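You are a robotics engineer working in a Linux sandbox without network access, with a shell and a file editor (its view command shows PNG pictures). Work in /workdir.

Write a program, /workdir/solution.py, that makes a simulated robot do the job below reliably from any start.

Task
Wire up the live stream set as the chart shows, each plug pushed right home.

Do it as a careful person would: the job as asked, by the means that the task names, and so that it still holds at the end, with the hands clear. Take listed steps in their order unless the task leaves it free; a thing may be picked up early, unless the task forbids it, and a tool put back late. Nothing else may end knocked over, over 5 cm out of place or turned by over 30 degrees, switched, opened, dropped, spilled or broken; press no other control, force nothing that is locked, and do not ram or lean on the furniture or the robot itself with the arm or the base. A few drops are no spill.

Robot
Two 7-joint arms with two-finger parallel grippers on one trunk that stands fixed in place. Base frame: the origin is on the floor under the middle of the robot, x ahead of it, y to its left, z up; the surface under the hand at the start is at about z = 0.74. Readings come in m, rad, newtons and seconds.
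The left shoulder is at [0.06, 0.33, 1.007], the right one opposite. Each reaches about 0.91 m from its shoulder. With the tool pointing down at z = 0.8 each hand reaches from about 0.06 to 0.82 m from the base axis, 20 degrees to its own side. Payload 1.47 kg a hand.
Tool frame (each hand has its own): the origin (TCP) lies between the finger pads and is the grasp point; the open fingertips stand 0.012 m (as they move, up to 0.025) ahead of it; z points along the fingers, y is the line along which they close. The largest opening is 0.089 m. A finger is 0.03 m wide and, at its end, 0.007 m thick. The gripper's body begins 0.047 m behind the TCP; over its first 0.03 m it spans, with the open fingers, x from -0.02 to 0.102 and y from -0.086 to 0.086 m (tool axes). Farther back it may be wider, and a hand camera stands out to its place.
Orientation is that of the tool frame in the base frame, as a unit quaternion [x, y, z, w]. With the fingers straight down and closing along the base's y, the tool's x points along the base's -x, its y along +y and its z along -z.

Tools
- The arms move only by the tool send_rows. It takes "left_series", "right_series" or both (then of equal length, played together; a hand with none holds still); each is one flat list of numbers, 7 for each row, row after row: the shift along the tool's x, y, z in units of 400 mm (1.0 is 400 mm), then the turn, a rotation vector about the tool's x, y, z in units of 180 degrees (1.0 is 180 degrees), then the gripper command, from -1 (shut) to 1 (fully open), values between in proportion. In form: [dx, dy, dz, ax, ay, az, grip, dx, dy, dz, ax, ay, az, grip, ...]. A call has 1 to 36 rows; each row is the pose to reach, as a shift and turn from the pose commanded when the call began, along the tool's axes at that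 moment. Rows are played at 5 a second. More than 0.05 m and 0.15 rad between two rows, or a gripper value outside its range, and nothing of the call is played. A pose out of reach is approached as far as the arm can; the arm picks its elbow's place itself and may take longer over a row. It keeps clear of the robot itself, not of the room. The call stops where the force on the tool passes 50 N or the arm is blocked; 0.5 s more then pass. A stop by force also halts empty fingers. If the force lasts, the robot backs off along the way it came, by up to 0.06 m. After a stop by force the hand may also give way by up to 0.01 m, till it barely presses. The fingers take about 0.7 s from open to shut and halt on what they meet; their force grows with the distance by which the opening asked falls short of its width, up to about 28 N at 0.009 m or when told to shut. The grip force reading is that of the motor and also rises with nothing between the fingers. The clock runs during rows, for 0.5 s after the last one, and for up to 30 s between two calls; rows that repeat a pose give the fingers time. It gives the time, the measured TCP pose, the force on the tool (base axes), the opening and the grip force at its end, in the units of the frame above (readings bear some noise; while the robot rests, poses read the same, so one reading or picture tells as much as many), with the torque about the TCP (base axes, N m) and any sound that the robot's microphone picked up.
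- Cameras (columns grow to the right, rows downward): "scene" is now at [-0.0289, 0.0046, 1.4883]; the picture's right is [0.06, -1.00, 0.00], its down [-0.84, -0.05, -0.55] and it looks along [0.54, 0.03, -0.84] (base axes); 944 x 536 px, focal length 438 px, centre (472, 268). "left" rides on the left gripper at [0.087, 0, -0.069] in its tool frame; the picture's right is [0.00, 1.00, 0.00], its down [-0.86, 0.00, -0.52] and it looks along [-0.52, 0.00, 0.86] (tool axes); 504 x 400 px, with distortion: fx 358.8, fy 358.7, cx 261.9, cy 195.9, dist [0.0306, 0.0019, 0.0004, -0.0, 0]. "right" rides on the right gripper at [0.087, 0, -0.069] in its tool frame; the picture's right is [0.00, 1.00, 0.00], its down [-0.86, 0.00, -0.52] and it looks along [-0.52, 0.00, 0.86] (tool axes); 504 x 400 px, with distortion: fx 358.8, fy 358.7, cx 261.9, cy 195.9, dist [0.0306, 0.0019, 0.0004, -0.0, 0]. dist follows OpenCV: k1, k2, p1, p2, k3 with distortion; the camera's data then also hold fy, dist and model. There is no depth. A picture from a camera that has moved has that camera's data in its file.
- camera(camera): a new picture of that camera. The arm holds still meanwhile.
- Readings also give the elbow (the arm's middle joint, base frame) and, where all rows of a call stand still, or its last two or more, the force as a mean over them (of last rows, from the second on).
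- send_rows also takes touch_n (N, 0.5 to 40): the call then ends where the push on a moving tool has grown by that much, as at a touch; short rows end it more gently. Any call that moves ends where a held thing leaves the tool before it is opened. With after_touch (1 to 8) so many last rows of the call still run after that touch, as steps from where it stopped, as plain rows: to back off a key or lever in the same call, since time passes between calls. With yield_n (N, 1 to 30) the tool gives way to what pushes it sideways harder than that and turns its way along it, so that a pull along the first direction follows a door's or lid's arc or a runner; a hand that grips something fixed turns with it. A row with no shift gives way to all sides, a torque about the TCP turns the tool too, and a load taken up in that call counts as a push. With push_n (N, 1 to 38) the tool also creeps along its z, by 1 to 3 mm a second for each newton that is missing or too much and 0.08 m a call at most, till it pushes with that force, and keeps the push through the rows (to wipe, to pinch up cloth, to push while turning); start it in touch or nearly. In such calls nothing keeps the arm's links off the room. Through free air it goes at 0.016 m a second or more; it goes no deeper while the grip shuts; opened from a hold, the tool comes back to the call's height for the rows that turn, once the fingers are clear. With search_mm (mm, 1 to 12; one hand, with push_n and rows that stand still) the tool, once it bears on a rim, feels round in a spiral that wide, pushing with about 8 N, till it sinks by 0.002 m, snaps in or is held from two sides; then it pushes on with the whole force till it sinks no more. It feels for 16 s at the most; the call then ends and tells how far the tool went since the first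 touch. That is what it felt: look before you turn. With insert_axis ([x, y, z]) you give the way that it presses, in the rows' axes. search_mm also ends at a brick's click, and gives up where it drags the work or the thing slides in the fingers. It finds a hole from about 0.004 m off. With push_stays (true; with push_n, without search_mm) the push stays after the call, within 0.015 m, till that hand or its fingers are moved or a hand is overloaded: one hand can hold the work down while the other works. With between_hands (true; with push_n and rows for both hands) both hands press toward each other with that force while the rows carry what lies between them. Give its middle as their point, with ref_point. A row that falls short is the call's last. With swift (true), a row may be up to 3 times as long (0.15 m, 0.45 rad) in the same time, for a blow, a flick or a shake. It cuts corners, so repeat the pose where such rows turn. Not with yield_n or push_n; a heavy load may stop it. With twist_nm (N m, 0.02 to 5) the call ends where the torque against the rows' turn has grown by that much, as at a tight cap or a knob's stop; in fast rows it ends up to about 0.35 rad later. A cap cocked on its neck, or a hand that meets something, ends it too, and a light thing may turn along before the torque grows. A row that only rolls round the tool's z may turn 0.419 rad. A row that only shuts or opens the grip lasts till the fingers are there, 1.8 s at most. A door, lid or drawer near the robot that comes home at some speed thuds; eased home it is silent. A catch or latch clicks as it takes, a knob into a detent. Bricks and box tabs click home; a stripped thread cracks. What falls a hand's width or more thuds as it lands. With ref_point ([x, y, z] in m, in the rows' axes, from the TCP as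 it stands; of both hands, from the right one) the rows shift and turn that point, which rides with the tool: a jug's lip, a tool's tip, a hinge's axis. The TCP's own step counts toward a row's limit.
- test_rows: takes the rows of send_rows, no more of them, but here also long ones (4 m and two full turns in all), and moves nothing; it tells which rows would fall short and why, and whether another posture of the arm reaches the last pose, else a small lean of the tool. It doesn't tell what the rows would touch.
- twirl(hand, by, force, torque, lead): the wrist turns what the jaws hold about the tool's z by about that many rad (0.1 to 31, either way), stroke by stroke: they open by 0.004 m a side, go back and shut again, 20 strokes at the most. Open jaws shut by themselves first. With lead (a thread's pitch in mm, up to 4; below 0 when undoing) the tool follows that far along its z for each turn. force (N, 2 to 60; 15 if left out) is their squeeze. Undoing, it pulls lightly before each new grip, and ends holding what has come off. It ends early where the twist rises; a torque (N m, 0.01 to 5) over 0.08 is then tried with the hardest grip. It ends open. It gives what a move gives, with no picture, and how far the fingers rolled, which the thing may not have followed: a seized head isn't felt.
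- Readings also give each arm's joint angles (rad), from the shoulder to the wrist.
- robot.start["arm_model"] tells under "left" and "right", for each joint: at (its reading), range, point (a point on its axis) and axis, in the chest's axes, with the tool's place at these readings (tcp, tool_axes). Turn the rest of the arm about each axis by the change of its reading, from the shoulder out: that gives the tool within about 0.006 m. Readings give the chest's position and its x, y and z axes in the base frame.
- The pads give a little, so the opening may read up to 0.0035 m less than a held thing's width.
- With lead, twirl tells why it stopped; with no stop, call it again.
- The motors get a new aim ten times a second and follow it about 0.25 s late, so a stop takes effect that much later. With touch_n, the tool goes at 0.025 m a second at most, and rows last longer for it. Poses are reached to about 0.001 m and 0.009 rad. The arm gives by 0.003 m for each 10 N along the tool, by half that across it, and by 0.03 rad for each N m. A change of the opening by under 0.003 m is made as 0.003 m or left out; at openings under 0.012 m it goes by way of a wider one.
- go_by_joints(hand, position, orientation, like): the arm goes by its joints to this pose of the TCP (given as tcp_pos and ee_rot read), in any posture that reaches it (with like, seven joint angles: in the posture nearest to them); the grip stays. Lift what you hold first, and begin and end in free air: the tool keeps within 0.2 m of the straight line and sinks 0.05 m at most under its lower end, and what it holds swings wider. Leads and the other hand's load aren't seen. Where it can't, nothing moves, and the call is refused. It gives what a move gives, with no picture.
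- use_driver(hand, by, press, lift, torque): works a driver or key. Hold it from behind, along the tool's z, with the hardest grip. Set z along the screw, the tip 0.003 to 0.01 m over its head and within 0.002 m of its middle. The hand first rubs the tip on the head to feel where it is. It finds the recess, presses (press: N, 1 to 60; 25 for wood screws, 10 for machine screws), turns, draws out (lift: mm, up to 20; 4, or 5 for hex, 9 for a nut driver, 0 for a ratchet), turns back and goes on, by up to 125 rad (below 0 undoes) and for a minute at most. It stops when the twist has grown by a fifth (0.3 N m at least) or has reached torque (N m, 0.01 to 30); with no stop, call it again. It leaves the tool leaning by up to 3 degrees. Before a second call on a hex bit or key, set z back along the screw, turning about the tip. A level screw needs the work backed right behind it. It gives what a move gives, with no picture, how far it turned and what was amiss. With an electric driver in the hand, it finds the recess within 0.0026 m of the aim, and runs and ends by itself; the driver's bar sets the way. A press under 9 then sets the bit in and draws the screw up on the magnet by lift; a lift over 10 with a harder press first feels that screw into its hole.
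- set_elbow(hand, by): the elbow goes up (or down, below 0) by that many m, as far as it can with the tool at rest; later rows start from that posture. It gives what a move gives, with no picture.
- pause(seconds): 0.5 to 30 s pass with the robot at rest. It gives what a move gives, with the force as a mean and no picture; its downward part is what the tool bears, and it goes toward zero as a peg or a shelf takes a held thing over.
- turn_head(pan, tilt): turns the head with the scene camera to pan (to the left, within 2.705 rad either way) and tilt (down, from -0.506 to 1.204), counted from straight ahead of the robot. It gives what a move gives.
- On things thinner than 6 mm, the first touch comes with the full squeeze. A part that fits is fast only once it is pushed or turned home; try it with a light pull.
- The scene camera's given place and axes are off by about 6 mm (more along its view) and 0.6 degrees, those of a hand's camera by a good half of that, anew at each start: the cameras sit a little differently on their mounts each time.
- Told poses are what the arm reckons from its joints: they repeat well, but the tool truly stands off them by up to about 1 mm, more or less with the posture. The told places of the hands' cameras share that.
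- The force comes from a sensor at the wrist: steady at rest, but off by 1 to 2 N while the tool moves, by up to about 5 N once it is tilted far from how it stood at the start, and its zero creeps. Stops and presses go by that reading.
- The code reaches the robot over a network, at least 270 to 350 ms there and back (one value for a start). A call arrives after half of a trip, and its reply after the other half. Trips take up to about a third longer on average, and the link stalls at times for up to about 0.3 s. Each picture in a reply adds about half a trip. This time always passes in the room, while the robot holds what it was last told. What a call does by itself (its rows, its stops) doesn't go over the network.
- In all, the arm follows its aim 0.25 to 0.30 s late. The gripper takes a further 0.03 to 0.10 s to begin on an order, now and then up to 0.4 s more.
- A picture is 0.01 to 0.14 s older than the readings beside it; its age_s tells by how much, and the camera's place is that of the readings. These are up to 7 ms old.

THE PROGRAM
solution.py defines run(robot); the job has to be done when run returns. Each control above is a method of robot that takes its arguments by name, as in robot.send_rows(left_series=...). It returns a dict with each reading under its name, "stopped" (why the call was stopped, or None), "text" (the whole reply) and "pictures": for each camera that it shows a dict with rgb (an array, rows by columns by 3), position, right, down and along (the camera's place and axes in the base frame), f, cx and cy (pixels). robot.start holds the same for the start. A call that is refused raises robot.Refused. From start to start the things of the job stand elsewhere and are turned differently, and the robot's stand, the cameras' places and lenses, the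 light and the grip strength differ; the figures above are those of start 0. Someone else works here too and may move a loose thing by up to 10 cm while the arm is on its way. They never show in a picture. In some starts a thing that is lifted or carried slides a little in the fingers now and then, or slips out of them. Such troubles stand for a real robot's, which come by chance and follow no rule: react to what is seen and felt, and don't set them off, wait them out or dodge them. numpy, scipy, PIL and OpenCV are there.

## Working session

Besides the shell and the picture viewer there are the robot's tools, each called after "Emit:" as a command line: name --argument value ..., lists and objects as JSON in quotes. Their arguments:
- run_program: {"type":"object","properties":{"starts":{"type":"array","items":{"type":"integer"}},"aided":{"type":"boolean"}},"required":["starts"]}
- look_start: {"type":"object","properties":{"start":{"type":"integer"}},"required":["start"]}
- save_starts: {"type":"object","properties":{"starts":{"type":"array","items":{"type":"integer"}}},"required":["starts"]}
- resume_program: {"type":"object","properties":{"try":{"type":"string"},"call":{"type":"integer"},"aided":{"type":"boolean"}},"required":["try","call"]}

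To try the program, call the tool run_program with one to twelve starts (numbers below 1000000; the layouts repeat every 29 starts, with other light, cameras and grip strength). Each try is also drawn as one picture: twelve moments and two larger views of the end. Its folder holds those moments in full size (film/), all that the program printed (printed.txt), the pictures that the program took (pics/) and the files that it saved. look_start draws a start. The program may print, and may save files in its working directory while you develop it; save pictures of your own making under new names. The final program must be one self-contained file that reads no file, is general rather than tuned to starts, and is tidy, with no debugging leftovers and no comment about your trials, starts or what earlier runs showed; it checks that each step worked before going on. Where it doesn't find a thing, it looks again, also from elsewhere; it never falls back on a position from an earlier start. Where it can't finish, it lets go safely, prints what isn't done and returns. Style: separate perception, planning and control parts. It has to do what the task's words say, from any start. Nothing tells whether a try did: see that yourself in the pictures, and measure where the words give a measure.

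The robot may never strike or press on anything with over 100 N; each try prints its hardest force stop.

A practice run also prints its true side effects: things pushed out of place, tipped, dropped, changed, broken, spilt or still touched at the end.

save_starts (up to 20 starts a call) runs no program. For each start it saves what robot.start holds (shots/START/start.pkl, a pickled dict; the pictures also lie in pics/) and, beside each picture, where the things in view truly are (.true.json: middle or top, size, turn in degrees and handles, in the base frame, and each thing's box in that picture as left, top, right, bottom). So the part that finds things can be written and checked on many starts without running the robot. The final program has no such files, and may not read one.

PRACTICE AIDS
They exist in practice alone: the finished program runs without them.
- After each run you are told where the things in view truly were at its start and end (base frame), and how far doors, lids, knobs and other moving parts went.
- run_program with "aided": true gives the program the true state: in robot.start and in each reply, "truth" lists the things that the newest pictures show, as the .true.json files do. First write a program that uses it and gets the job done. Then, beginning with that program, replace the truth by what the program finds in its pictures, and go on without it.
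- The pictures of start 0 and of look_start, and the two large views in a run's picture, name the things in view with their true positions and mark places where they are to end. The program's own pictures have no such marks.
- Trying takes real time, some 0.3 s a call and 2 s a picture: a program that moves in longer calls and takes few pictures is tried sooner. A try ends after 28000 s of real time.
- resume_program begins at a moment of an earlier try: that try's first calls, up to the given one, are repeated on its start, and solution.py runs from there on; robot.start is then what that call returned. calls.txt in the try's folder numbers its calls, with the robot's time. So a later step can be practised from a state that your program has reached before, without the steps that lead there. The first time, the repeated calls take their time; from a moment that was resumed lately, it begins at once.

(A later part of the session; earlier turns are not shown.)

Emit:
run_program --starts '[168,155,179,172,161,163,169,173]'

```text
start 168: the program ran to its end; ended at 919 s after 418 calls; force stops 0; side effects: none; picture: runs/038_start168/film.png
truly, at the start (base frame, m): purple lead middle [0.375, 0.411, 0.743]; purple plug middle [0.511, 0.441, 0.747], turned -101.0 degrees; purple plug middle [0.49, 0.335, 0.747], turned -101.0 degrees; red lead middle [0.403, 0.184, 0.744]; red plug middle [0.481, 0.29, 0.745], turned -58.0 degrees; red plug middle [0.527, 0.19, 0.745], turned -60.0 degrees; green lead middle [0.436, 0.202, 0.744]; green plug middle [0.565, 0.235, 0.746], turned -102.0 degrees; green plug middle [0.542, 0.127, 0.746], turned -98.0 degrees; blue lead middle [0.339, 0.065, 0.741]; blue plug middle [0.457, 0.092, 0.745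], turned -100.0 degrees; blue plug middle [0.45, 0.002, 0.745], turned -102.0 degrees; yellow lead middle [0.444, -0.163, 0.743]; yellow plug middle [0.573, -0.162, 0.746], turned -115.0 degrees; yellow plug middle [0.528, -0.26, 0.746], turned -115.0 degrees; mixer middle [0.704, 0.277, 0.779], turned -91.0 degrees
truly, at the end (base frame, m): purple lead middle [0.514, 0.391, 0.756]; purple plug middle [0.638, 0.462, 0.774], turned -76.0 degrees; purple plug middle [0.64, 0.344, 0.774], turned -91.0 degrees; red lead middle [0.528, 0.176, 0.755]; red plug middle [0.629, 0.256, 0.773], turned -90.0 degrees; red plug middle [0.652, 0.116, 0.773], turned -82.0 degrees; green lead middle [0.532, 0.083, 0.758]; green plug middle [0.632, 0.212, 0.774], turned -91.0 degrees; green plug middle [0.633, -0.049, 0.774], turned -90.0 degrees; blue lead middle [0.533, -0.012, 0.754]; blue plug middle [0.66, 0.07, 0.773], turned -80.0 degrees; blue plug middle [0.629, -0.097, 0.773], turned -91.0 degrees; yellow lead middle [0.55, -0.107, 0.76]; yellow plug middle [0.669, 0.025, 0.774], turned -79.0 degrees; yellow plug middle [0.625, -0.245, 0.775], turned -90.0 degrees; microphone middle [0.699, 0.477, 0.863], turned -76.0 degrees

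start 155: the program ran to its end; ended at 859 s after 392 calls; force stops 0; side effects: none; picture: runs/038_start155/film.png
truly, at the start (base frame, m): purple lead middle [0.459, 0.158, 0.743]; purple plug middle [0.581, 0.224, 0.747], turned -85.0 degrees; purple plug middle [0.59, 0.116, 0.747], turned -85.0 degrees; red lead middle [0.399, 0.11, 0.744]; red plug middle [0.517, 0.16, 0.745], turned -92.0 degrees; red plug middle [0.513, 0.052, 0.745], turned -92.0 degrees; green lead middle [0.496, -0.108, 0.745]; green plug middle [0.557, 0.001, 0.746], turned -56.0 degrees; green plug middle [0.618, -0.088, 0.746], turned -56.0 degrees; blue lead middle [0.339, -0.07, 0.741]; blue plug middle [0.465, -0.046, 0.745], turned -104.0 degrees; blue plug middle [0.439, -0.15, 0.745], turned -104.0 degrees; yellow lead middle [0.367, -0.279, 0.743]; yellow plug middle [0.475, -0.209, 0.746], turned -82.0 degrees; yellow plug middle [0.491, -0.315, 0.746], turned -81.0 degrees; ring light middle [0.704, -0.401, 0.929], turned -87.0 degrees
truly, at the end (base frame, m): purple lead middle [0.538, 0.26, 0.756]; purple plug middle [0.668, 0.319, 0.774], turned -80.0 degrees; purple plug middle [0.658, 0.201, 0.774], turned -94.0 degrees; red lead middle [0.541, 0.038, 0.756]; red plug middle [0.643, 0.113, 0.773], turned -92.0 degrees; red plug middle [0.665, -0.024, 0.774], turned -86.0 degrees; green lead middle [0.557, -0.07, 0.755]; green plug middle [0.644, 0.07, 0.774], turned -95.0 degrees; green plug middle [0.653, -0.21, 0.774], turned -89.0 degrees; blue lead middle [0.55, -0.168, 0.756]; blue plug middle [0.67, -0.07, 0.774], turned -84.0 degrees; blue plug middle [0.65, -0.258, 0.773], turned -89.0 degrees; yellow lead middle [0.56, -0.256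, 0.755]; yellow plug middle [0.675, -0.116, 0.774], turned -83.0 degrees; yellow plug middle [0.624, -0.405, 0.774], turned -88.0 degrees; ring light middle [0.704, -0.401, 0.929], turned -87.0 degrees

start 179: the program ran to its end; ended at 1273 s after 611 calls; force stops 0; side effects: none; picture: runs/038_start179/film.png
truly, at the start (base frame, m): purple lead middle [0.505, 0.294, 0.743]; purple plug middle [0.627, 0.357, 0.747], turned -85.0 degrees; purple plug middle [0.638, 0.249, 0.747], turned -86.0 degrees; red lead middle [0.488, 0.242, 0.743]; red plug middle [0.607, 0.291, 0.745], turned -92.0 degrees; red plug middle [0.6, 0.183, 0.745], turned -93.0 degrees; green lead middle [0.491, 0.055, 0.743]; green plug middle [0.621, 0.037, 0.746], turned -122.0 degrees; green plug middle [0.563, -0.054, 0.746], turned -122.0 degrees; blue lead middle [0.496, -0.205, 0.743]; blue plug middle [0.609, -0.145, 0.745], turned -87.0 degrees; blue plug middle [0.615, -0.253, 0.745], turned -87.0 degrees; yellow lead middle [0.384, -0.161, 0.74]; yellow plug middle [0.516, -0.136, 0.746], turned -102.0 degrees; yellow plug middle [0.478, -0.244, 0.747], turned -103.0 degrees
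truly, at the end (base frame, m): purple lead middle [0.584, 0.285, 0.756]; purple plug middle [0.717, 0.355, 0.774], turned -77.0 degrees; purple plug middle [0.699, 0.242, 0.774], turned -77.0 degrees; red lead middle [0.599, 0.102, 0.754]; red plug middle [0.71, 0.155, 0.773], turned -78.0 degrees; red plug middle [0.714, 0.034, 0.773], turned -106.0 degrees; green lead middle [0.607, -0.028, 0.761]; green plug middle [0.724, 0.112, 0.774], turned -78.0 degrees; green plug middle [0.687, -0.165, 0.774], turned -90.0 degrees; blue lead middle [0.587, -0.1, 0.754]; blue plug middle [0.7, -0.011, 0.774], turned -104.0 degrees; blue plug middle [0.684, -0.212, 0.773], turned -92.0 degrees; yellow lead middle [0.594, -0.19, 0.76]; yellow plug middle [0.675, -0.344, 0.774], turned 89.0 degrees; yellow plug middle [0.689, -0.055, 0.774], turned 75.0 degrees

start 172: the program ran to its end; ended at 904 s after 415 calls; force stops 0; side effects: none; picture: runs/038_start172/film.png
truly, at the start (base frame, m): purple lead middle [0.427, 0.428, 0.743]; purple plug middle [0.565, 0.417, 0.747], turned -118.0 degrees; purple plug middle [0.515, 0.321, 0.747], turned -118.0 degrees; red lead middle [0.412, 0.213, 0.743]; red plug middle [0.529, 0.262, 0.745], turned -92.0 degrees; red plug middle [0.525, 0.147, 0.745], turned -93.0 degrees; green lead middle [0.467, 0.118, 0.744]; green plug middle [0.56, 0.206, 0.746], turned -77.0 degrees; green plug middle [0.6, 0.104, 0.746], turned -70.0 degrees; blue lead middle [0.346, -0.037, 0.742]; blue plug middle [0.474, -0.039, 0.745], turned -116.0 degrees; blue plug middle [0.426, -0.136, 0.745], turned -116.0 degrees; yellow lead middle [0.391, -0.31, 0.743]; yellow plug middle [0.479, -0.216, 0.746], turned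 -68.0 degrees; yellow plug middle [0.52, -0.316, 0.746], turned -68.0 degrees; mixer middle [0.691, 0.235, 0.779], turned -95.0 degrees
truly, at the end (base frame, m): purple lead middle [0.519, 0.36, 0.756]; purple plug middle [0.657, 0.416, 0.774], turned -76.0 degrees; purple plug middle [0.63, 0.305, 0.774], turned -94.0 degrees; red lead middle [0.511, 0.153, 0.755]; red plug middle [0.616, 0.218, 0.773], turned -94.0 degrees; red plug middle [0.632, 0.088, 0.774], turned -91.0 degrees; green lead middle [0.518, 0.051, 0.759]; green plug middle [0.617, 0.173, 0.774], turned -94.0 degrees; green plug middle [0.614, -0.09, 0.774], turned -89.0 degrees; blue lead middle [0.511, -0.044, 0.754]; blue plug middle [0.632, 0.042, 0.774], turned -90.0 degrees; blue plug middle [0.61, -0.137, 0.773], turned -90.0 degrees; yellow lead middle [0.537, -0.149, 0.76]; yellow plug middle [0.633, -0.005, 0.774], turned -88.0 degrees; yellow plug middle [0.625, -0.295, 0.774], turned -90.0 degrees

start 161: the program ran to its end; ended at 1185 s after 518 calls; force stops 0; side effects: none; picture: runs/038_start161/film.png
truly, at the start (base frame, m): purple lead middle [0.479, 0.357, 0.744]; purple plug middle [0.617, 0.361, 0.747], turned -112.0 degrees; purple plug middle [0.578, 0.261, 0.747], turned -110.0 degrees; red lead middle [0.467, 0.245, 0.743]; red plug middle [0.568, 0.323, 0.745], turned -81.0 degrees; red plug middle [0.593, 0.208, 0.745], turned -82.0 degrees; green lead middle [0.455, 0.057, 0.743]; green plug middle [0.55, 0.147, 0.746], turned -71.0 degrees; green plug middle [0.585, 0.044, 0.746], turned -71.0 degrees; blue lead middle [0.516, -0.106, 0.743]; blue plug middle [0.603, -0.012, 0.745], turned -68.0 degrees; blue plug middle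 [0.644, -0.112, 0.745], turned -69.0 degrees; yellow lead middle [0.419, -0.152, 0.743]; yellow plug middle [0.49, -0.044, 0.746], turned -59.0 degrees; yellow plug middle [0.546, -0.138, 0.747], turned -58.0 degrees; microphone middle [0.729, 0.467, 0.863], turned -92.0 degrees
truly, at the end (base frame, m): purple lead middle [0.55, 0.409, 0.756]; purple plug middle [0.667, 0.468, 0.774], turned -91.0 degrees; purple plug middle [0.682, 0.359, 0.774], turned -85.0 degrees; red lead middle [0.566, 0.203, 0.755]; red plug middle [0.681, 0.271, 0.773], turned -85.0 degrees; red plug middle [0.678, 0.132, 0.773], turned -92.0 degrees; green lead middle [0.622, 0.064, 0.768]; green plug middle [0.714, -0.056, 0.774], turned 96.0 degrees; green plug middle [0.689, 0.227, 0.774], turned -85.0 degrees; blue lead middle [0.588, -0.022, 0.755]; blue plug middle [0.677, 0.085, 0.774], turned -89.0 degrees; blue plug middle [0.715, -0.103, 0.773], turned -87.0 degrees; yellow lead middle [0.584, -0.099, 0.765]; yellow plug middle [0.67, -0.249, 0.774], turned -91.0 degrees; yellow plug middle [0.678, 0.039, 0.774], turned 90.0 degrees

start 163: the program ran to its end; ended at 755 s after 344 calls; force stops 0; side effects: none; picture: runs/038_start163/film.png
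truly, at the start (base frame, m): purple lead middle [0.412, 0.312, 0.744]; purple plug middle [0.541, 0.365, 0.747], turned -90.0 degrees; purple plug middle [0.537, 0.257, 0.747], turned -90.0 degrees; red lead middle [0.461, 0.272, 0.743]; red plug middle [0.581, 0.316, 0.745], turned -94.0 degrees; red plug middle [0.572, 0.208, 0.745], turned -94.0 degrees; green lead middle [0.444, 0.082, 0.743]; green plug middle [0.564, 0.135, 0.746], turned -91.0 degrees; green plug middle [0.563, 0.027, 0.746], turned -91.0 degrees; blue lead middle [0.43, -0.059, 0.743]; blue plug middle [0.551, -0.017, 0.745], turned -96.0 degrees; blue plug middle [0.54, -0.124, 0.745], turned -96.0 degrees; yellow lead middle [0.352, -0.218, 0.742]; yellow plug middle [0.466, -0.159, 0.746], turned -87.0 degrees; yellow plug middle [0.471, -0.266, 0.746], turned -87.0 degrees; mixer middle [0.699, 0.178, 0.779], turned -92.0 degrees
truly, at the end (base frame, m): purple lead middle [0.527, 0.245, 0.761]; purple plug middle [0.642, 0.336, 0.774], turned -72.0 degrees; purple plug middle [0.638, 0.248, 0.774], turned -93.0 degrees; red lead middle [0.507, 0.11, 0.757]; red plug middle [0.624, 0.161, 0.774], turned -95.0 degrees; red plug middle [0.608, 0.021, 0.774], turned -83.0 degrees; green lead middle [0.525, -0.018, 0.758]; green plug middle [0.626, 0.116, 0.774], turned -93.0 degrees; green plug middle [0.62, -0.151, 0.774], turned -83.0 degrees; blue lead middle [0.507, -0.122, 0.754]; blue plug middle [0.614, -0.026, 0.773], turned -80.0 degrees; blue plug middle [0.621, -0.199, 0.774], turned -84.0 degrees; yellow lead middle [0.523, -0.212, 0.758]; yellow plug middle [0.623, -0.071, 0.774], turned -80.0 degrees; yellow plug middle [0.617, -0.348, 0.774], turned -91.0 degrees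; ring light middle [0.698, -0.348, 0.929], turned -90.0 degrees

start 169: the program ran to its end; ended at 877 s after 406 calls; force stops 0; side effects: none; picture: runs/038_start169/film.png
truly, at the start (base frame, m): purple lead middle [0.455, 0.455, 0.743]; purple plug middle [0.593, 0.455, 0.747], turned -113.0 degrees; purple plug middle [0.551, 0.356, 0.747], turned -113.0 degrees; red lead middle [0.437, 0.159, 0.743]; red plug middle [0.523, 0.254, 0.745], turned -67.0 degrees; red plug middle [0.565, 0.154, 0.745], turned -67.0 degrees; green lead middle [0.488, 0.029, 0.743]; green plug middle [0.595, 0.105, 0.746], turned -79.0 degrees; green plug middle [0.615, -0.001, 0.746], turned -79.0 degrees; blue lead middle [0.457, -0.152, 0.743]; blue plug middle [0.574, -0.1, 0.745], turned -91.0 degrees; blue plug middle [0.573, -0.208, 0.745], turned -91.0 degrees; yellow lead middle [0.328, -0.141, 0.74]; yellow plug middle [0.445, -0.087, 0.746], turned -90.0 degrees; yellow plug middle [0.445, -0.195, 0.746], turned -90.0 degrees; microphone middle [0.717, 0.41, 0.863], turned -81.0 degrees
truly, at the end (base frame, m): purple lead middle [0.521, 0.345, 0.756]; purple plug middle [0.655, 0.401, 0.774], turned -81.0 degrees; purple plug middle [0.637, 0.293, 0.774], turned -91.0 degrees; red lead middle [0.536, 0.127, 0.756]; red plug middle [0.628, 0.205, 0.774], turned -91.0 degrees; red plug middle [0.669, 0.074, 0.773], turned -89.0 degrees; green lead middle [0.541, 0.011, 0.756]; green plug middle [0.631, 0.161, 0.774], turned -90.0 degrees; green plug middle [0.632, -0.118, 0.774], turned -82.0 degrees; blue lead middle [0.546, -0.068, 0.754]; blue plug middle [0.671, 0.027, 0.774], turned -88.0 degrees; blue plug middle [0.636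, -0.166, 0.774], turned -81.0 degrees; yellow lead middle [0.553, -0.148, 0.76]; yellow plug middle [0.673, -0.019, 0.774], turned -88.0 degrees; yellow plug middle [0.622, -0.295, 0.775], turned -94.0 degrees

start 173: the program ran to its end; ended at 732 s after 347 calls; force stops 0; side effects: none; picture: runs/038_start173/film.png
truly, at the start (base frame, m): purple lead middle [0.518, 0.357, 0.743]; purple plug middle [0.655, 0.377, 0.747], turned -104.0 degrees; purple plug middle [0.628, 0.273, 0.747], turned -104.0 degrees; red lead middle [0.497, 0.08, 0.744]; red plug middle [0.601, 0.152, 0.745], turned -77.0 degrees; red plug middle [0.622, 0.047, 0.745], turned -81.0 degrees; green lead middle [0.447, -0.016, 0.743]; green plug middle [0.57, -0.019, 0.746], turned -119.0 degrees; green plug middle [0.539, -0.117, 0.746], turned -117.0 degrees; blue lead middle [0.509, -0.252, 0.742]; blue plug middle [0.583, -0.207, 0.745], turned -56.0 degrees; blue plug middle [0.644, -0.296, 0.745], turned -56.0 degrees; yellow lead middle [0.368, -0.342, 0.739]; yellow plug middle [0.481, -0.279, 0.746], turned -86.0 degrees; yellow plug middle [0.489, -0.386, 0.746], turned -86.0 degrees; ring light middle [0.755, -0.395, 0.929], turned -90.0 degrees
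truly, at the end (base frame, m): purple lead middle [0.587, 0.256, 0.756]; purple plug middle [0.733, 0.297, 0.774], turned -70.0 degrees; purple plug middle [0.686, 0.207, 0.774], turned -97.0 degrees; red lead middle [0.571, 0.041, 0.756]; red plug middle [0.668, 0.121, 0.774], turned -96.0 degrees; red plug middle [0.697, -0.021, 0.774], turned -86.0 degrees; green lead middle [0.612, -0.069, 0.76]; green plug middle [0.666, 0.077, 0.774], turned -96.0 degrees; green plug middle [0.745, -0.195, 0.774], turned -90.0 degrees; blue lead middle [0.621, -0.13, 0.756]; blue plug middle [0.701, -0.067, 0.774], turned -84.0 degrees; blue plug middle [0.74, -0.243, 0.774], turned -92.0 degrees; yellow lead middle [0.597, -0.25, 0.755]; yellow plug middle [0.706, -0.113, 0.774], turned -85.0 degrees; yellow plug middle [0.675, -0.395, 0.774], turned -91.0 degrees
```

```bash
cd /workdir; cp -r src src_run038; python3 dev/sum.py 38; wc -l src/*.py
```

```text
== 038_start155 
    459 SETBACK ['blue lead to phone dock POWER'] the plug had to be laid out first
    snaps 10 gaps [-0.4, 0.1, 0.6, 0.5, 0.1, -0.4, 0.1, -0.2, 0.2, -0.0] minfit 0.67
    moved {'mic': (1, 0.6), 'mix': (7, 1.7), 'cha': (2, -0.4), 'pho': (3, -0.5), 'rin': (1, 0.2)}
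== 038_start161 
   ! 383       . r 424.9 [662.1, -132.5  [('stopped', 'stopped in row 5 (right hand): the held thing left the tool; the commanded pose is now the measured one'), ('stopped in row 5 (right hand)', 'the held thing left the tool; the commanded
    384 SETBACK ['blue lead to phone dock POWER'] the right hand was stopped: stopped in row 5 (right hand): the held 
    614 SETBACK ['yellow lead to charger LAMP'] the plug had to be laid out first
    704 SETBACK ['green lead to phone dock AUDIO'] the plug had to be laid out first
    768 SETBACK ['green lead to phone dock AUDIO'] the plug isn't where it was seen
    815 SETBACK ['green lead to phone dock AUDIO'] the plug had to be laid out first
    857 SETBACK ['green lead to phone dock AUDIO'] the plug had to be laid out first
    snaps 10 gaps [-0.2, 0.4, 0.5, 0.4, -0.1, -0.0, 0.0, -0.2, 0.8, 0.1] minfit 0.67
    moved {'mic': (1, 0.4), 'mix': (4, -0.5), 'cha': (4, -0.9), 'pho': (2, 0.0), 'rin': (0, -0.1)}
== 038_start163 
    snaps 10 gaps [-0.6, 0.4, 0.9, 0.3, -0.1, 1.2, 0.4, 0.1, -0.1, 0.1] minfit 0.68
    moved {'mic': (0, 0.2), 'mix': (3, -0.9), 'cha': (6, 1.9), 'pho': (9, -0.4), 'rin': (0, -0.1)}
== 038_start168 
    652 SETBACK ['green lead to phone dock AUDIO'] the plug had to be laid out first
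    694 SETBACK ['green lead to phone dock AUDIO'] the plug had to be laid out first
    snaps 10 gaps [-0.4, 0.3, 1.0, 1.1, 0.4, -0.1, 0.3, -0.3, 0.7, -0.1] minfit 0.67
    moved {'mic': (1, 0.2), 'mix': (3, 0.0), 'cha': (3, 0.0), 'pho': (1, 0.2), 'rin': (0, 0.1)}
== 038_start169 
    580 SETBACK ['yellow lead to ring light POWER'] the plug had to be laid out first
    681 SETBACK ['green lead to phone dock AUDIO'] the plug had to be laid out first
    snaps 10 gaps [-0.4, 0.1, 0.2, 0.6, -0.0, -0.1, 0.2, -0.3, -0.0, 0.1] minfit 0.67
    moved {'mic': (1, 0.0), 'mix': (4, 0.3), 'cha': (3, 0.0), 'pho': (1, 0.6), 'rin': (0, 0.0)}
== 038_start172 
    645 SETBACK ['green lead to phone dock AUDIO'] the plug had to be laid out first
    687 SETBACK ['green lead to phone dock AUDIO'] the plug had to be laid out first
    snaps 10 gaps [-0.3, 0.3, 0.3, 0.5, -0.2, -0.1, 0.2, 0.0, 0.3, -0.0] minfit 0.68
    moved {'mic': (1, 0.0), 'mix': (4, 1.0), 'cha': (6, 1.3), 'pho': (5, -1.6), 'rin': (0, -0.1)}
== 038_start173 
    snaps 10 gaps [0.2, 0.0, 0.3, 0.4, -0.3, -0.2, -0.1, 0.1, -0.1, -0.1] minfit 0.66
    moved {'mic': (2, -0.6), 'mix': (3, 0.2), 'cha': (4, 0.1), 'pho': (6, -1.4), 'rin': (1, -0.2)}
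== 038_start179 
    483 SETBACK ['yellow lead to ring light POWER'] the plug had to be laid out first
    541 SETBACK ['yellow lead to ring light POWER'] the plug had to be laid out first
    672 SETBACK ['green lead to mixer LIVE'] the plug had to be laid out first
    767   hold green lead to phone dock AUDIO left roll 0.45 spot [32.5, 45.0] z [-0.31  0.85  0.42] cam [-0.19 -0.49 
    893 SETBACK ['green lead to mixer LIVE'] the plug had to be laid out first
    932 SETBACK ['green lead to mixer LIVE'] the plug has slid in the fingers
    snaps 10 gaps [0.5, 0.2, 0.2, 0.3, 0.5, -0.1, -0.0, 0.2, 0.4, -0.0] minfit 0.67
    moved {'pho': (10, 0.3), 'mix': (10, 2.4), 'mic': (1, 1.1), 'cha': (2, 0.5), 'rin': (1, -0.3)}
   250 src/p0_models.py
   184 src/p1_camera.py
   289 src/p2_devices.py
   218 src/p3_plugs.py
   441 src/p4_planning.py
   801 src/p5_control.py
  2183 total
```

```bash
cd /workdir; cat src/p0_models.py src/p1_camera.py
```

```text
"""Wire up the live stream set as its chart shows, each plug pushed right home.

The file has four parts: models (what the things look like), perception
(pictures in, poses out), planning (geometry only) and control (robot moves).
Lengths are in metres and angles in radians unless a name says otherwise.
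"""
from collections import Counter
from contextlib import suppress
from dataclasses import dataclass, replace
from functools import cached_property, lru_cache
from itertools import islice, permutations, product

import cv2
import numpy as np
from PIL import Image, ImageDraw, ImageFont
from scipy.ndimage import map_coordinates
from scipy.optimize import least_squares
from scipy.spatial import KDTree
from scipy.spatial.transform import Rotation

# =============================================================================
# Models
# =============================================================================

MM = 1e-3
DEG = np.pi / 180
UP = np.array([0.0, 0.0, 1.0])
TABLE_Z = 0.74
HANDS = ("left", "right")
SIDE = {"left": 1.0, "right": -1.0}
SHOULDER = {hand: np.array([0.06, 0.33 * side, 1.007]) for hand, side in SIDE.items()}

MAX_OPENING = 0.089
FINGER_LENGTH = 0.025        # from the TCP to the tips of nearly shut fingers
FINGER_WIDTH = 0.030
FINGER_THICKNESS = 0.007
FINGER_END = {0.089: 9.63 * MM, 0.040: 21.51 * MM, 0.015: 22.5 * MM}   # as seen, along tool z, by opening
# A finger and its linkage as boxes, in mm: across its width, out from its pad, back from its end.
FINGER_BOXES = (((-16, 16), (0, 7.5), (0, 40)), ((-8, 8), (0, 14.5), (11, 50)),
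                ((-8, 9), (4, 23), (46, 60)), ((-8, 8), (6, 34), (60, 80)))
# The outline of a finger's linkage, as its camera sees it; measured in the same way.
LINKAGE_OUTLINE = ((9, 6, 33), (9, 16, 34), (9, 19, 39), (9, 26, 50), (9, 6, 50))


@dataclass(frozen=True)
class PlugKind:
    """A plug's shape. Its frame sits at the shoulder, x along the pin, z up."""
    name: str
    length: float
    width: float
    height: float
    rounding: float
    pin_length: float
    pin_width: float
    pin_height: float

    @property
    def is_round(self):
        return self.width == self.height


JACK = PlugKind("jack", *np.array([35.0, 15.0, 15.0, 0.2, 30.0, 6.35, 6.35]) * MM)
MINI_JACK = PlugKind("mini jack", *np.array([27.3, 12.0, 12.0, 0.2, 14.0, 3.5, 3.5]) * MM)
BARREL = PlugKind("barrel", *np.array([29.0, 13.0, 13.0, 0.2, 9.5, 5.5, 5.5]) * MM)
USB_A = PlugKind("USB-A", *np.array([31.6, 18.0, 10.2, 2.4, 8.0, 12.0, 4.5]) * MM)
USB_C = PlugKind("USB-C", *np.array([27.4, 14.0, 9.6, 2.3, 6.0, 8.3, 2.5]) * MM)
SLEEVE_LENGTH = 11 * MM      # strain relief behind a plug's body
SLEEVE_RADII = (4.1 * MM, 2.9 * MM)
CORD_WIDTH, CORD_LENGTH = 4 * MM, 0.38
LEAD_COLOURS = {"purple": (0.71, 0.50, 1.0), "red": (1.0, 0.34, 0.31), "green": (0.45, 1.0, 0.63),
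                "blue": (0.30, 0.54, 1.0), "yellow": (1.0, 0.84, 0.22)}


@dataclass(frozen=True)
class Socket:
    label: str
    kind: PlugKind
    offset: float            # to the right of the front's middle
    label_size: tuple        # width and height of its lettering, in mm


@dataclass(frozen=True)
class DeviceKind:
    name: str
    width: float
    depth: float
    fittings: tuple          # what stands on its base: from and to how far behind the front, width, height
    name_width_mm: float
    colour: tuple            # of the front, relative to the table top
    sockets: tuple

    def socket(self, label):
        return next(s for s in self.sockets if s.label == label)


DEVICES = {d.name: d for d in (
    DeviceKind("microphone", 0.100, 0.11, ((0.04, 0.11, 0.06, 0.25),), 72.6, (0.98, 0.77, 0.76), (
        Socket("OUT", JACK, 0.0, (26.7, 8.9)),)),
    DeviceKind("mixer", 0.185, 0.12, ((0.019, 0.044, 0.154, 0.07), (0.064, 0.082, 0.14, 0.082)),
               33.6, (0.25, 0.25, 0.26), (
        Socket("MIC", JACK, -66 * MM, (22.3, 9.1)),
        Socket("EAR", MINI_JACK, -22 * MM, (26.0, 9.1)),
        Socket("POWER", USB_C, 22 * MM, (33.1, 6.7)),
        Socket("LIVE", MINI_JACK, 66 * MM, (27.5, 9.1)))),
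    DeviceKind("charger", 0.145, 0.12, (), 53.4, (0.71, 0.72, 0.75), (
        Socket("SOUND", USB_A, -46 * MM, (34.6, 7.0)),
        Socket("PHONE", USB_A, 0.0, (33.8, 7.0)),
        Socket("LAMP", BARREL, 46 * MM, (33.7, 8.5)))),
    DeviceKind("phone dock", 0.110, 0.12, ((0.06, 0.12, 0.08, 0.21),), 72.3, (0.86, 0.84, 0.83), (
        Socket("AUDIO", MINI_JACK, -24 * MM, (34.7, 7.7)),
        Socket("POWER", USB_C, 24 * MM, (33.1, 6.7)))),
    DeviceKind("ring light", 0.110, 0.13, ((0.068, 0.13, 0.20, 0.38),), 61.1, (0.48, 0.71, 0.70), (
        Socket("POWER", BARREL, 0.0, (33.1, 6.7)),)),
)}
FRONT_BOTTOM, FRONT_TOP = 5.2 * MM, 65 * MM      # heights above the table
NAME_HEIGHT, SOCKET_HEIGHT, LABEL_HEIGHT = 12.6 * MM, 34 * MM, 53.8 * MM
PLATE_SIZE = (22.4 * MM, 17 * MM)
HOLE_MARGIN = 0.6 * MM


@dataclass(frozen=True)
class Link:
    """One end of a lead, and the socket that it belongs in."""
    lead: str
    device: str
    label: str

    @property
    def kind(self):
        return DEVICES[self.device].socket(self.label).kind

    @property
    def mate(self):
        """The link at the lead's other end."""
        return next(other for other in CHART if other.lead == self.lead and other != self)

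    def __str__(self):
        return f"{self.lead} lead to {self.device} {self.label}"


# The chart. Short spans and inner ends come first, so that the wiring stays out of the hands' way.
CHART = (Link("purple", "mixer", "MIC"), Link("purple", "microphone", "OUT"),
         Link("red", "charger", "SOUND"), Link("red", "mixer", "POWER"),
         Link("blue", "charger", "PHONE"), Link("blue", "phone dock", "POWER"),
         Link("yellow", "charger", "LAMP"), Link("yellow", "ring light", "POWER"),
         Link("green", "mixer", "LIVE"), Link("green", "phone dock", "AUDIO"))


def unit(vector):
    return vector / np.linalg.norm(vector, axis=-1, keepdims=True)


def wrap(angle):
    return (angle + np.pi) % (2 * np.pi) - np.pi


def heading(yaw):
    return np.array([np.cos(yaw), np.sin(yaw), 0.0])


def turn(yaw=0.0, pitch=0.0, roll=0.0):
    """Rotation matrix; a positive pitch dips the x axis."""
    return Rotation.from_euler("ZYX", [yaw, pitch, roll]).as_matrix()


def box_corners(*ranges):
    return np.stack(np.meshgrid(*ranges), axis=-1).reshape(-1, 3)


def box_points(ranges, counts):
    """A grid of points that fills a box, with so many along each axis."""
    return box_corners(*(np.linspace(*ends, count) for ends, count in zip(ranges, counts)))


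@dataclass(frozen=True, eq=False)
class Pose:
    """A frame: its origin and its axes (the columns)."""
    pos: np.ndarray
    axes: np.ndarray

    def __matmul__(self, other):
        return Pose(self.to_outer(other.pos), self.axes @ other.axes)

    def inverse(self):
        return Pose(-self.pos @ self.axes, self.axes.T)

    def to_outer(self, points):
        return self.pos + np.asarray(points) @ self.axes.T

    def to_inner(self, points):
        return (np.asarray(points) - self.pos) @ self.axes

    def shifted(self, step):
        return Pose(self.pos + step, self.axes)

    def ahead(self, distance, left=0.0, up=0.0):
        return Pose(self.to_outer([distance, left, up]), self.axes)

    def nudged(self, change):
        """Shifted and turned by six numbers along its own axes."""
        return self @ Pose(np.asarray(change[:3], float), Rotation.from_rotvec(change[3:]).as_matrix())

    def rolled(self, angle):
        return self.nudged([0.0, 0.0, 0.0, angle, 0.0, 0.0])

    def change_to(self, other):
        """The six numbers that nudge this pose onto the other."""
        return np.r_[self.to_inner(other.pos), Rotation.from_matrix(self.axes.T @ other.axes).as_rotvec()]

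    @property
    def yaw(self):
        return float(np.arctan2(self.axes[1, 0], self.axes[0, 0]))


@dataclass(frozen=True, eq=False)
class Device:
    """A device on the table: the middle of its front and the way into it."""
    kind: DeviceKind
    x: float
    y: float
    yaw: float

    def front_point(self, right, height):
        right, height = np.broadcast_arrays(right, height)
        return (np.array([self.x, self.y, TABLE_Z]) + right[..., None] * heading(self.yaw - np.pi / 2)
                + height[..., None] * UP)

    def seat(self, label):
        """The pose of a plug that is right home in this socket."""
        return Pose(self.front_point(self.kind.socket(label).offset, SOCKET_HEIGHT), turn(self.yaw))

    def moved(self, ahead, left):
        return Device(self.kind, *self.frame.ahead(ahead, left).pos[:2], self.yaw)

    @cached_property
    def frame(self):
        return Pose(self.front_point(0.0, 0.0), turn(self.yaw))

    @cached_property
    def boxes(self):
        """The base and then its fittings, each as its lowest and highest corner in the device's frame."""
        parts = ((0.0, self.kind.depth, self.kind.width, FRONT_TOP), *self.kind.fittings)
        return np.array([[(near, -width / 2, 0.0), (far, width / 2, height)] for near, far, width, height in parts])

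    def distance(self, points):
        """How far the nearest of some points is from the device."""
        local = self.frame.to_inner(points)
        return min(np.linalg.norm(local - np.clip(local, low, high), axis=-1).min() for low, high in self.boxes)


# =============================================================================
# Perception: cameras
# =============================================================================

def told_camera_pose(picture):
    axes = np.array([picture["right"], picture["down"], picture["along"]], float).T
    return Pose(np.array(picture["position"], float), Rotation.from_matrix(axes).as_matrix())


def table_grid(middle, reach, step, z):
    """A level grid of points, its rows along x and its columns along y."""
    x, y = (middle[i] + np.arange(-int(reach[i] / step), int(reach[i] / step) + 1) * step for i in (0, 1))
    return np.stack(np.broadcast_arrays(x[:, None], y[None], z), axis=-1)


def table_white(picture):
    """The colour of the table top, from the strip in front of the devices."""
    view = View(picture, told_camera_pose(picture), np.float32(1.0))
    strip = table_grid((0.46, 0.0), (0.07, 0.45), 4 * MM, TABLE_Z)
    colours = view.sample(view.rgb, strip)[view.sees(view.project(strip))]
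    level = colours.mean(axis=1)
    return np.median(colours[level >= np.median(level)], axis=0)


class View:
    """A picture, in colours relative to the table top, with the lens and the pose of its camera."""

    def __init__(self, picture, pose, white):
        self.rgb = np.asarray(picture["rgb"], np.float32) / white
        self.grey = self.rgb.mean(axis=2)
        self.pose = pose
        self.focal = np.array([picture["f"], picture.get("fy", picture["f"])], float)
        self.centre = np.array([picture["cx"], picture["cy"]], float)
        self.distortion = np.array(picture.get("dist", np.zeros(5)), float)
        self.unhidden = np.ones(self.grey.shape, np.float32)

    @cached_property
    def tint(self):
        """For each lead, how much of its hue each pixel holds."""
        chroma = self.rgb - self.grey[..., None]
        strength = (chroma ** 2).sum(axis=2)
        tints = {}
        for lead, colour in LEAD_COLOURS.items():
            own = np.float32(colour / np.mean(colour) - 1)
            along = chroma @ unit(own)
            tints[lead] = np.maximum(along - np.sqrt(np.maximum(strength - along ** 2, 0)), 0) / np.linalg.norm(own)
        return tints

    @cached_property
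    def cover(self):
        """For each lead, the share of each pixel that it covers, whatever the shade."""
        return {lead: tint / (self.grey + np.float32(0.02)) for lead, tint in self.tint.items()}

    @cached_property
    def uncovered(self):
        return cv2.erode(self.unhidden * (self.any_lead() < 0.45), np.ones((3, 3)))

    def any_lead(self, but=None):
        return np.max([cover for lead, cover in self.cover.items() if lead != but], axis=0)

    def other_leads(self, lead):
        """1 where another lead than this one shows, however faintly."""
        others, own = (cv2.GaussianBlur(cover, (0, 0), 0.7) for cover in (self.any_lead(but=lead), self.cover[lead]))
        return np.float32(others > np.maximum(own, 0.07))

    def hide(self, corners, hidden=True):
        """Mark what lies behind a convex shape as hidden, or as not hidden after all."""
        pixels = np.clip(self.project(corners), -2000, 2000).round().astype(np.int32)
        cv2.fillConvexPoly(self.unhidden, cv2.convexHull(pixels), float(not hidden))

    def hide_device(self, device, margin):
        for low, high in device.boxes:
            self.hide(device.frame.to_outer(box_corners(*zip(low - margin, high + margin))))

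    def hide_fingers(self, tool, opening):
        end = np.interp(-opening, -np.array(list(FINGER_END)), list(FINGER_END.values()))
        for corners, side in product((LINKAGE_OUTLINE, *(box_corners(*box) for box in FINGER_BOXES)), (1, -1)):
            self.hide(tool.to_outer(np.multiply(corners, [1, side, -1]) * MM + [0, side * opening / 2, end]))

    def project(self, points, pose=None):
        local = (pose or self.pose).to_inner(points)
        depth = np.maximum(local[..., 2], 1e-3)
        x, y = local[..., 0] / depth, local[..., 1] / depth
        k1, k2, p1, p2, k3 = self.distortion
        r2 = x * x + y * y
        gain = 1 + r2 * (k1 + r2 * (k2 + r2 * k3))
        bent = np.stack([x * gain + 2 * p1 * x * y + p2 * (r2 + 2 * x * x),
                         y * gain + 2 * p2 * x * y + p1 * (r2 + 2 * y * y)], axis=-1)
        return bent * self.focal + self.centre

    def sees(self, pixels, margin=2):
        rows, columns = self.grey.shape
        return np.all((pixels >= margin) & (pixels < [columns - margin, rows - margin]), axis=-1)

    def sample(self, image, points):
        """The image's values at a grid of points in space."""
        pixels = np.clip(self.project(points), -9, 9999).astype(np.float32)
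        return cv2.remap(image, pixels, None, cv2.INTER_LINEAR)

    def at_height(self, point, z):
        """Where the sight line through a point meets the level z."""
        ray = point - self.pose.pos
        return self.pose.pos + ray * (z - self.pose.pos[2]) / ray[..., 2:]


def read_pixels(image, pixels):
    return map_coordinates(image, [pixels[..., 1], pixels[..., 0]], order=1, mode="nearest")


def find_edges(image, pixels, normals, reach):
    """Along each normal, the place where the image rises most, and by how much per pixel."""
    steps = np.arange(-reach, reach + 0.01, 0.5)
    profiles = read_pixels(image, pixels[:, None] + steps[:, None] * normals[:, None])
    slopes = profiles[:, 2:] - profiles[:, :-2]
    rise = slopes.max(axis=1)
    peak = steps[1:-1][slopes.argmax(axis=1)]
    weights = np.maximum(slopes - 0.5 * rise[:, None], 1e-9) * (abs(steps[1:-1] - peak[:, None]) <= 1.5)
    offset = weights @ steps[1:-1] / weights.sum(axis=1)
    return pixels + offset[:, None] * normals, rise


def finger_edges(opening):
    """Points on the fingers' straight outlines in the tool frame, and points just further along them."""
    end = FINGER_END[min(FINGER_END, key=lambda known: abs(known - opening))]
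    edges = (((-11, 0.26, -1.42), (11, 0.26, -1.42), 8),        # mm: x, out from the pad, back from the end
             ((-15.24, 0.26, 26), (-15.24, 0.26, 4), 8),
             ((15.55, 3, 0), (15.55, 5.5, 0), 4),
             ((15.55, 7.02, 3), (15.55, 7.02, 11), 6),
             ((7.48, 14.01, 12), (7.48, 14.01, 23), 6))
    points = np.vstack([np.linspace(a, b, count) for a, b, count in edges])
    along = np.vstack([np.tile(unit(np.subtract(b, a)), (count, 1)) for a, b, count in edges])

    def both_fingers(side_step):
        mirrored = [(points + side * side_step * along) * MM * [1, side, -1] + [0, side * opening / 2, end]
                    for side in (1, -1)]
        return np.vstack(mirrored)
    return both_fingers(0.0), both_fingers(0.5)


def calibrate_mount(shots, told_mount):
    """The true pose of a hand camera in the tool frame, from the outlines of the fingers.

    shots holds (picture, opening) pairs. Returns None if the outlines aren't seen clearly.
    """
    scenes = []
    for picture, opening in shots:
        view = View(picture, told_mount, np.float32(1.0))
        points, further = finger_edges(opening)
        tangent = unit(view.project(further) - view.project(points))
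        image = cv2.GaussianBlur(view.grey, (0, 0), 0.7)
        scenes.append((view, image, points, tangent[:, ::-1] * [1, -1]))

    grid = np.arange(-14, 14.1, 1.0) * MM
    shifts = np.stack(np.meshgrid(grid, grid, grid), axis=-1).reshape(-1, 3)
    contrast = np.zeros(len(shifts))
    for view, image, points, outward in scenes:
        pixels = view.project(points - shifts[:, None])
        levels = np.log(image + 8)
        step = read_pixels(levels, pixels + 3 * outward) - read_pixels(levels, pixels - 3 * outward)
        contrast += np.clip(step, -0.5, 0.9).sum(axis=1)
    change = np.r_[shifts[contrast.argmax()] @ told_mount.axes, 0, 0, 0]

    spread = np.r_[[5 * MM] * 3, [0.3 * DEG] * 3]
    for reach in (6, 4, 3):
        found = [find_edges(image, view.project(points, told_mount.nudged(change)), outward, reach)
                 for view, image, points, outward in scenes]

        def misses(trial):
            pose = told_mount.nudged(trial)
            return np.concatenate([((view.project(points, pose) - edges) * outward).sum(axis=1)[rise > 8]
                                   for (view, _, points, outward), (edges, rise) in zip(scenes, found)])
        change = robust_fit(misses, change, spread, noise=0.35)
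    fitting = np.sum(abs(misses(change)) < 0.8) / sum(len(scene[2]) for scene in scenes)
    return told_mount.nudged(change) if fitting > 0.7 else None


def robust_fit(misses, start, spread, noise, expected=0.0):
    """Least squares that discounts outliers and draws the unknowns toward what is expected."""
    def terms(trial):
        scaled = misses(trial) / noise
        return np.r_[np.sign(scaled) * np.sqrt(2 * np.log1p(scaled ** 2 / 2)), (trial - expected) / spread]
    return least_squares(terms, start, x_scale=spread, max_nfev=40).x
```

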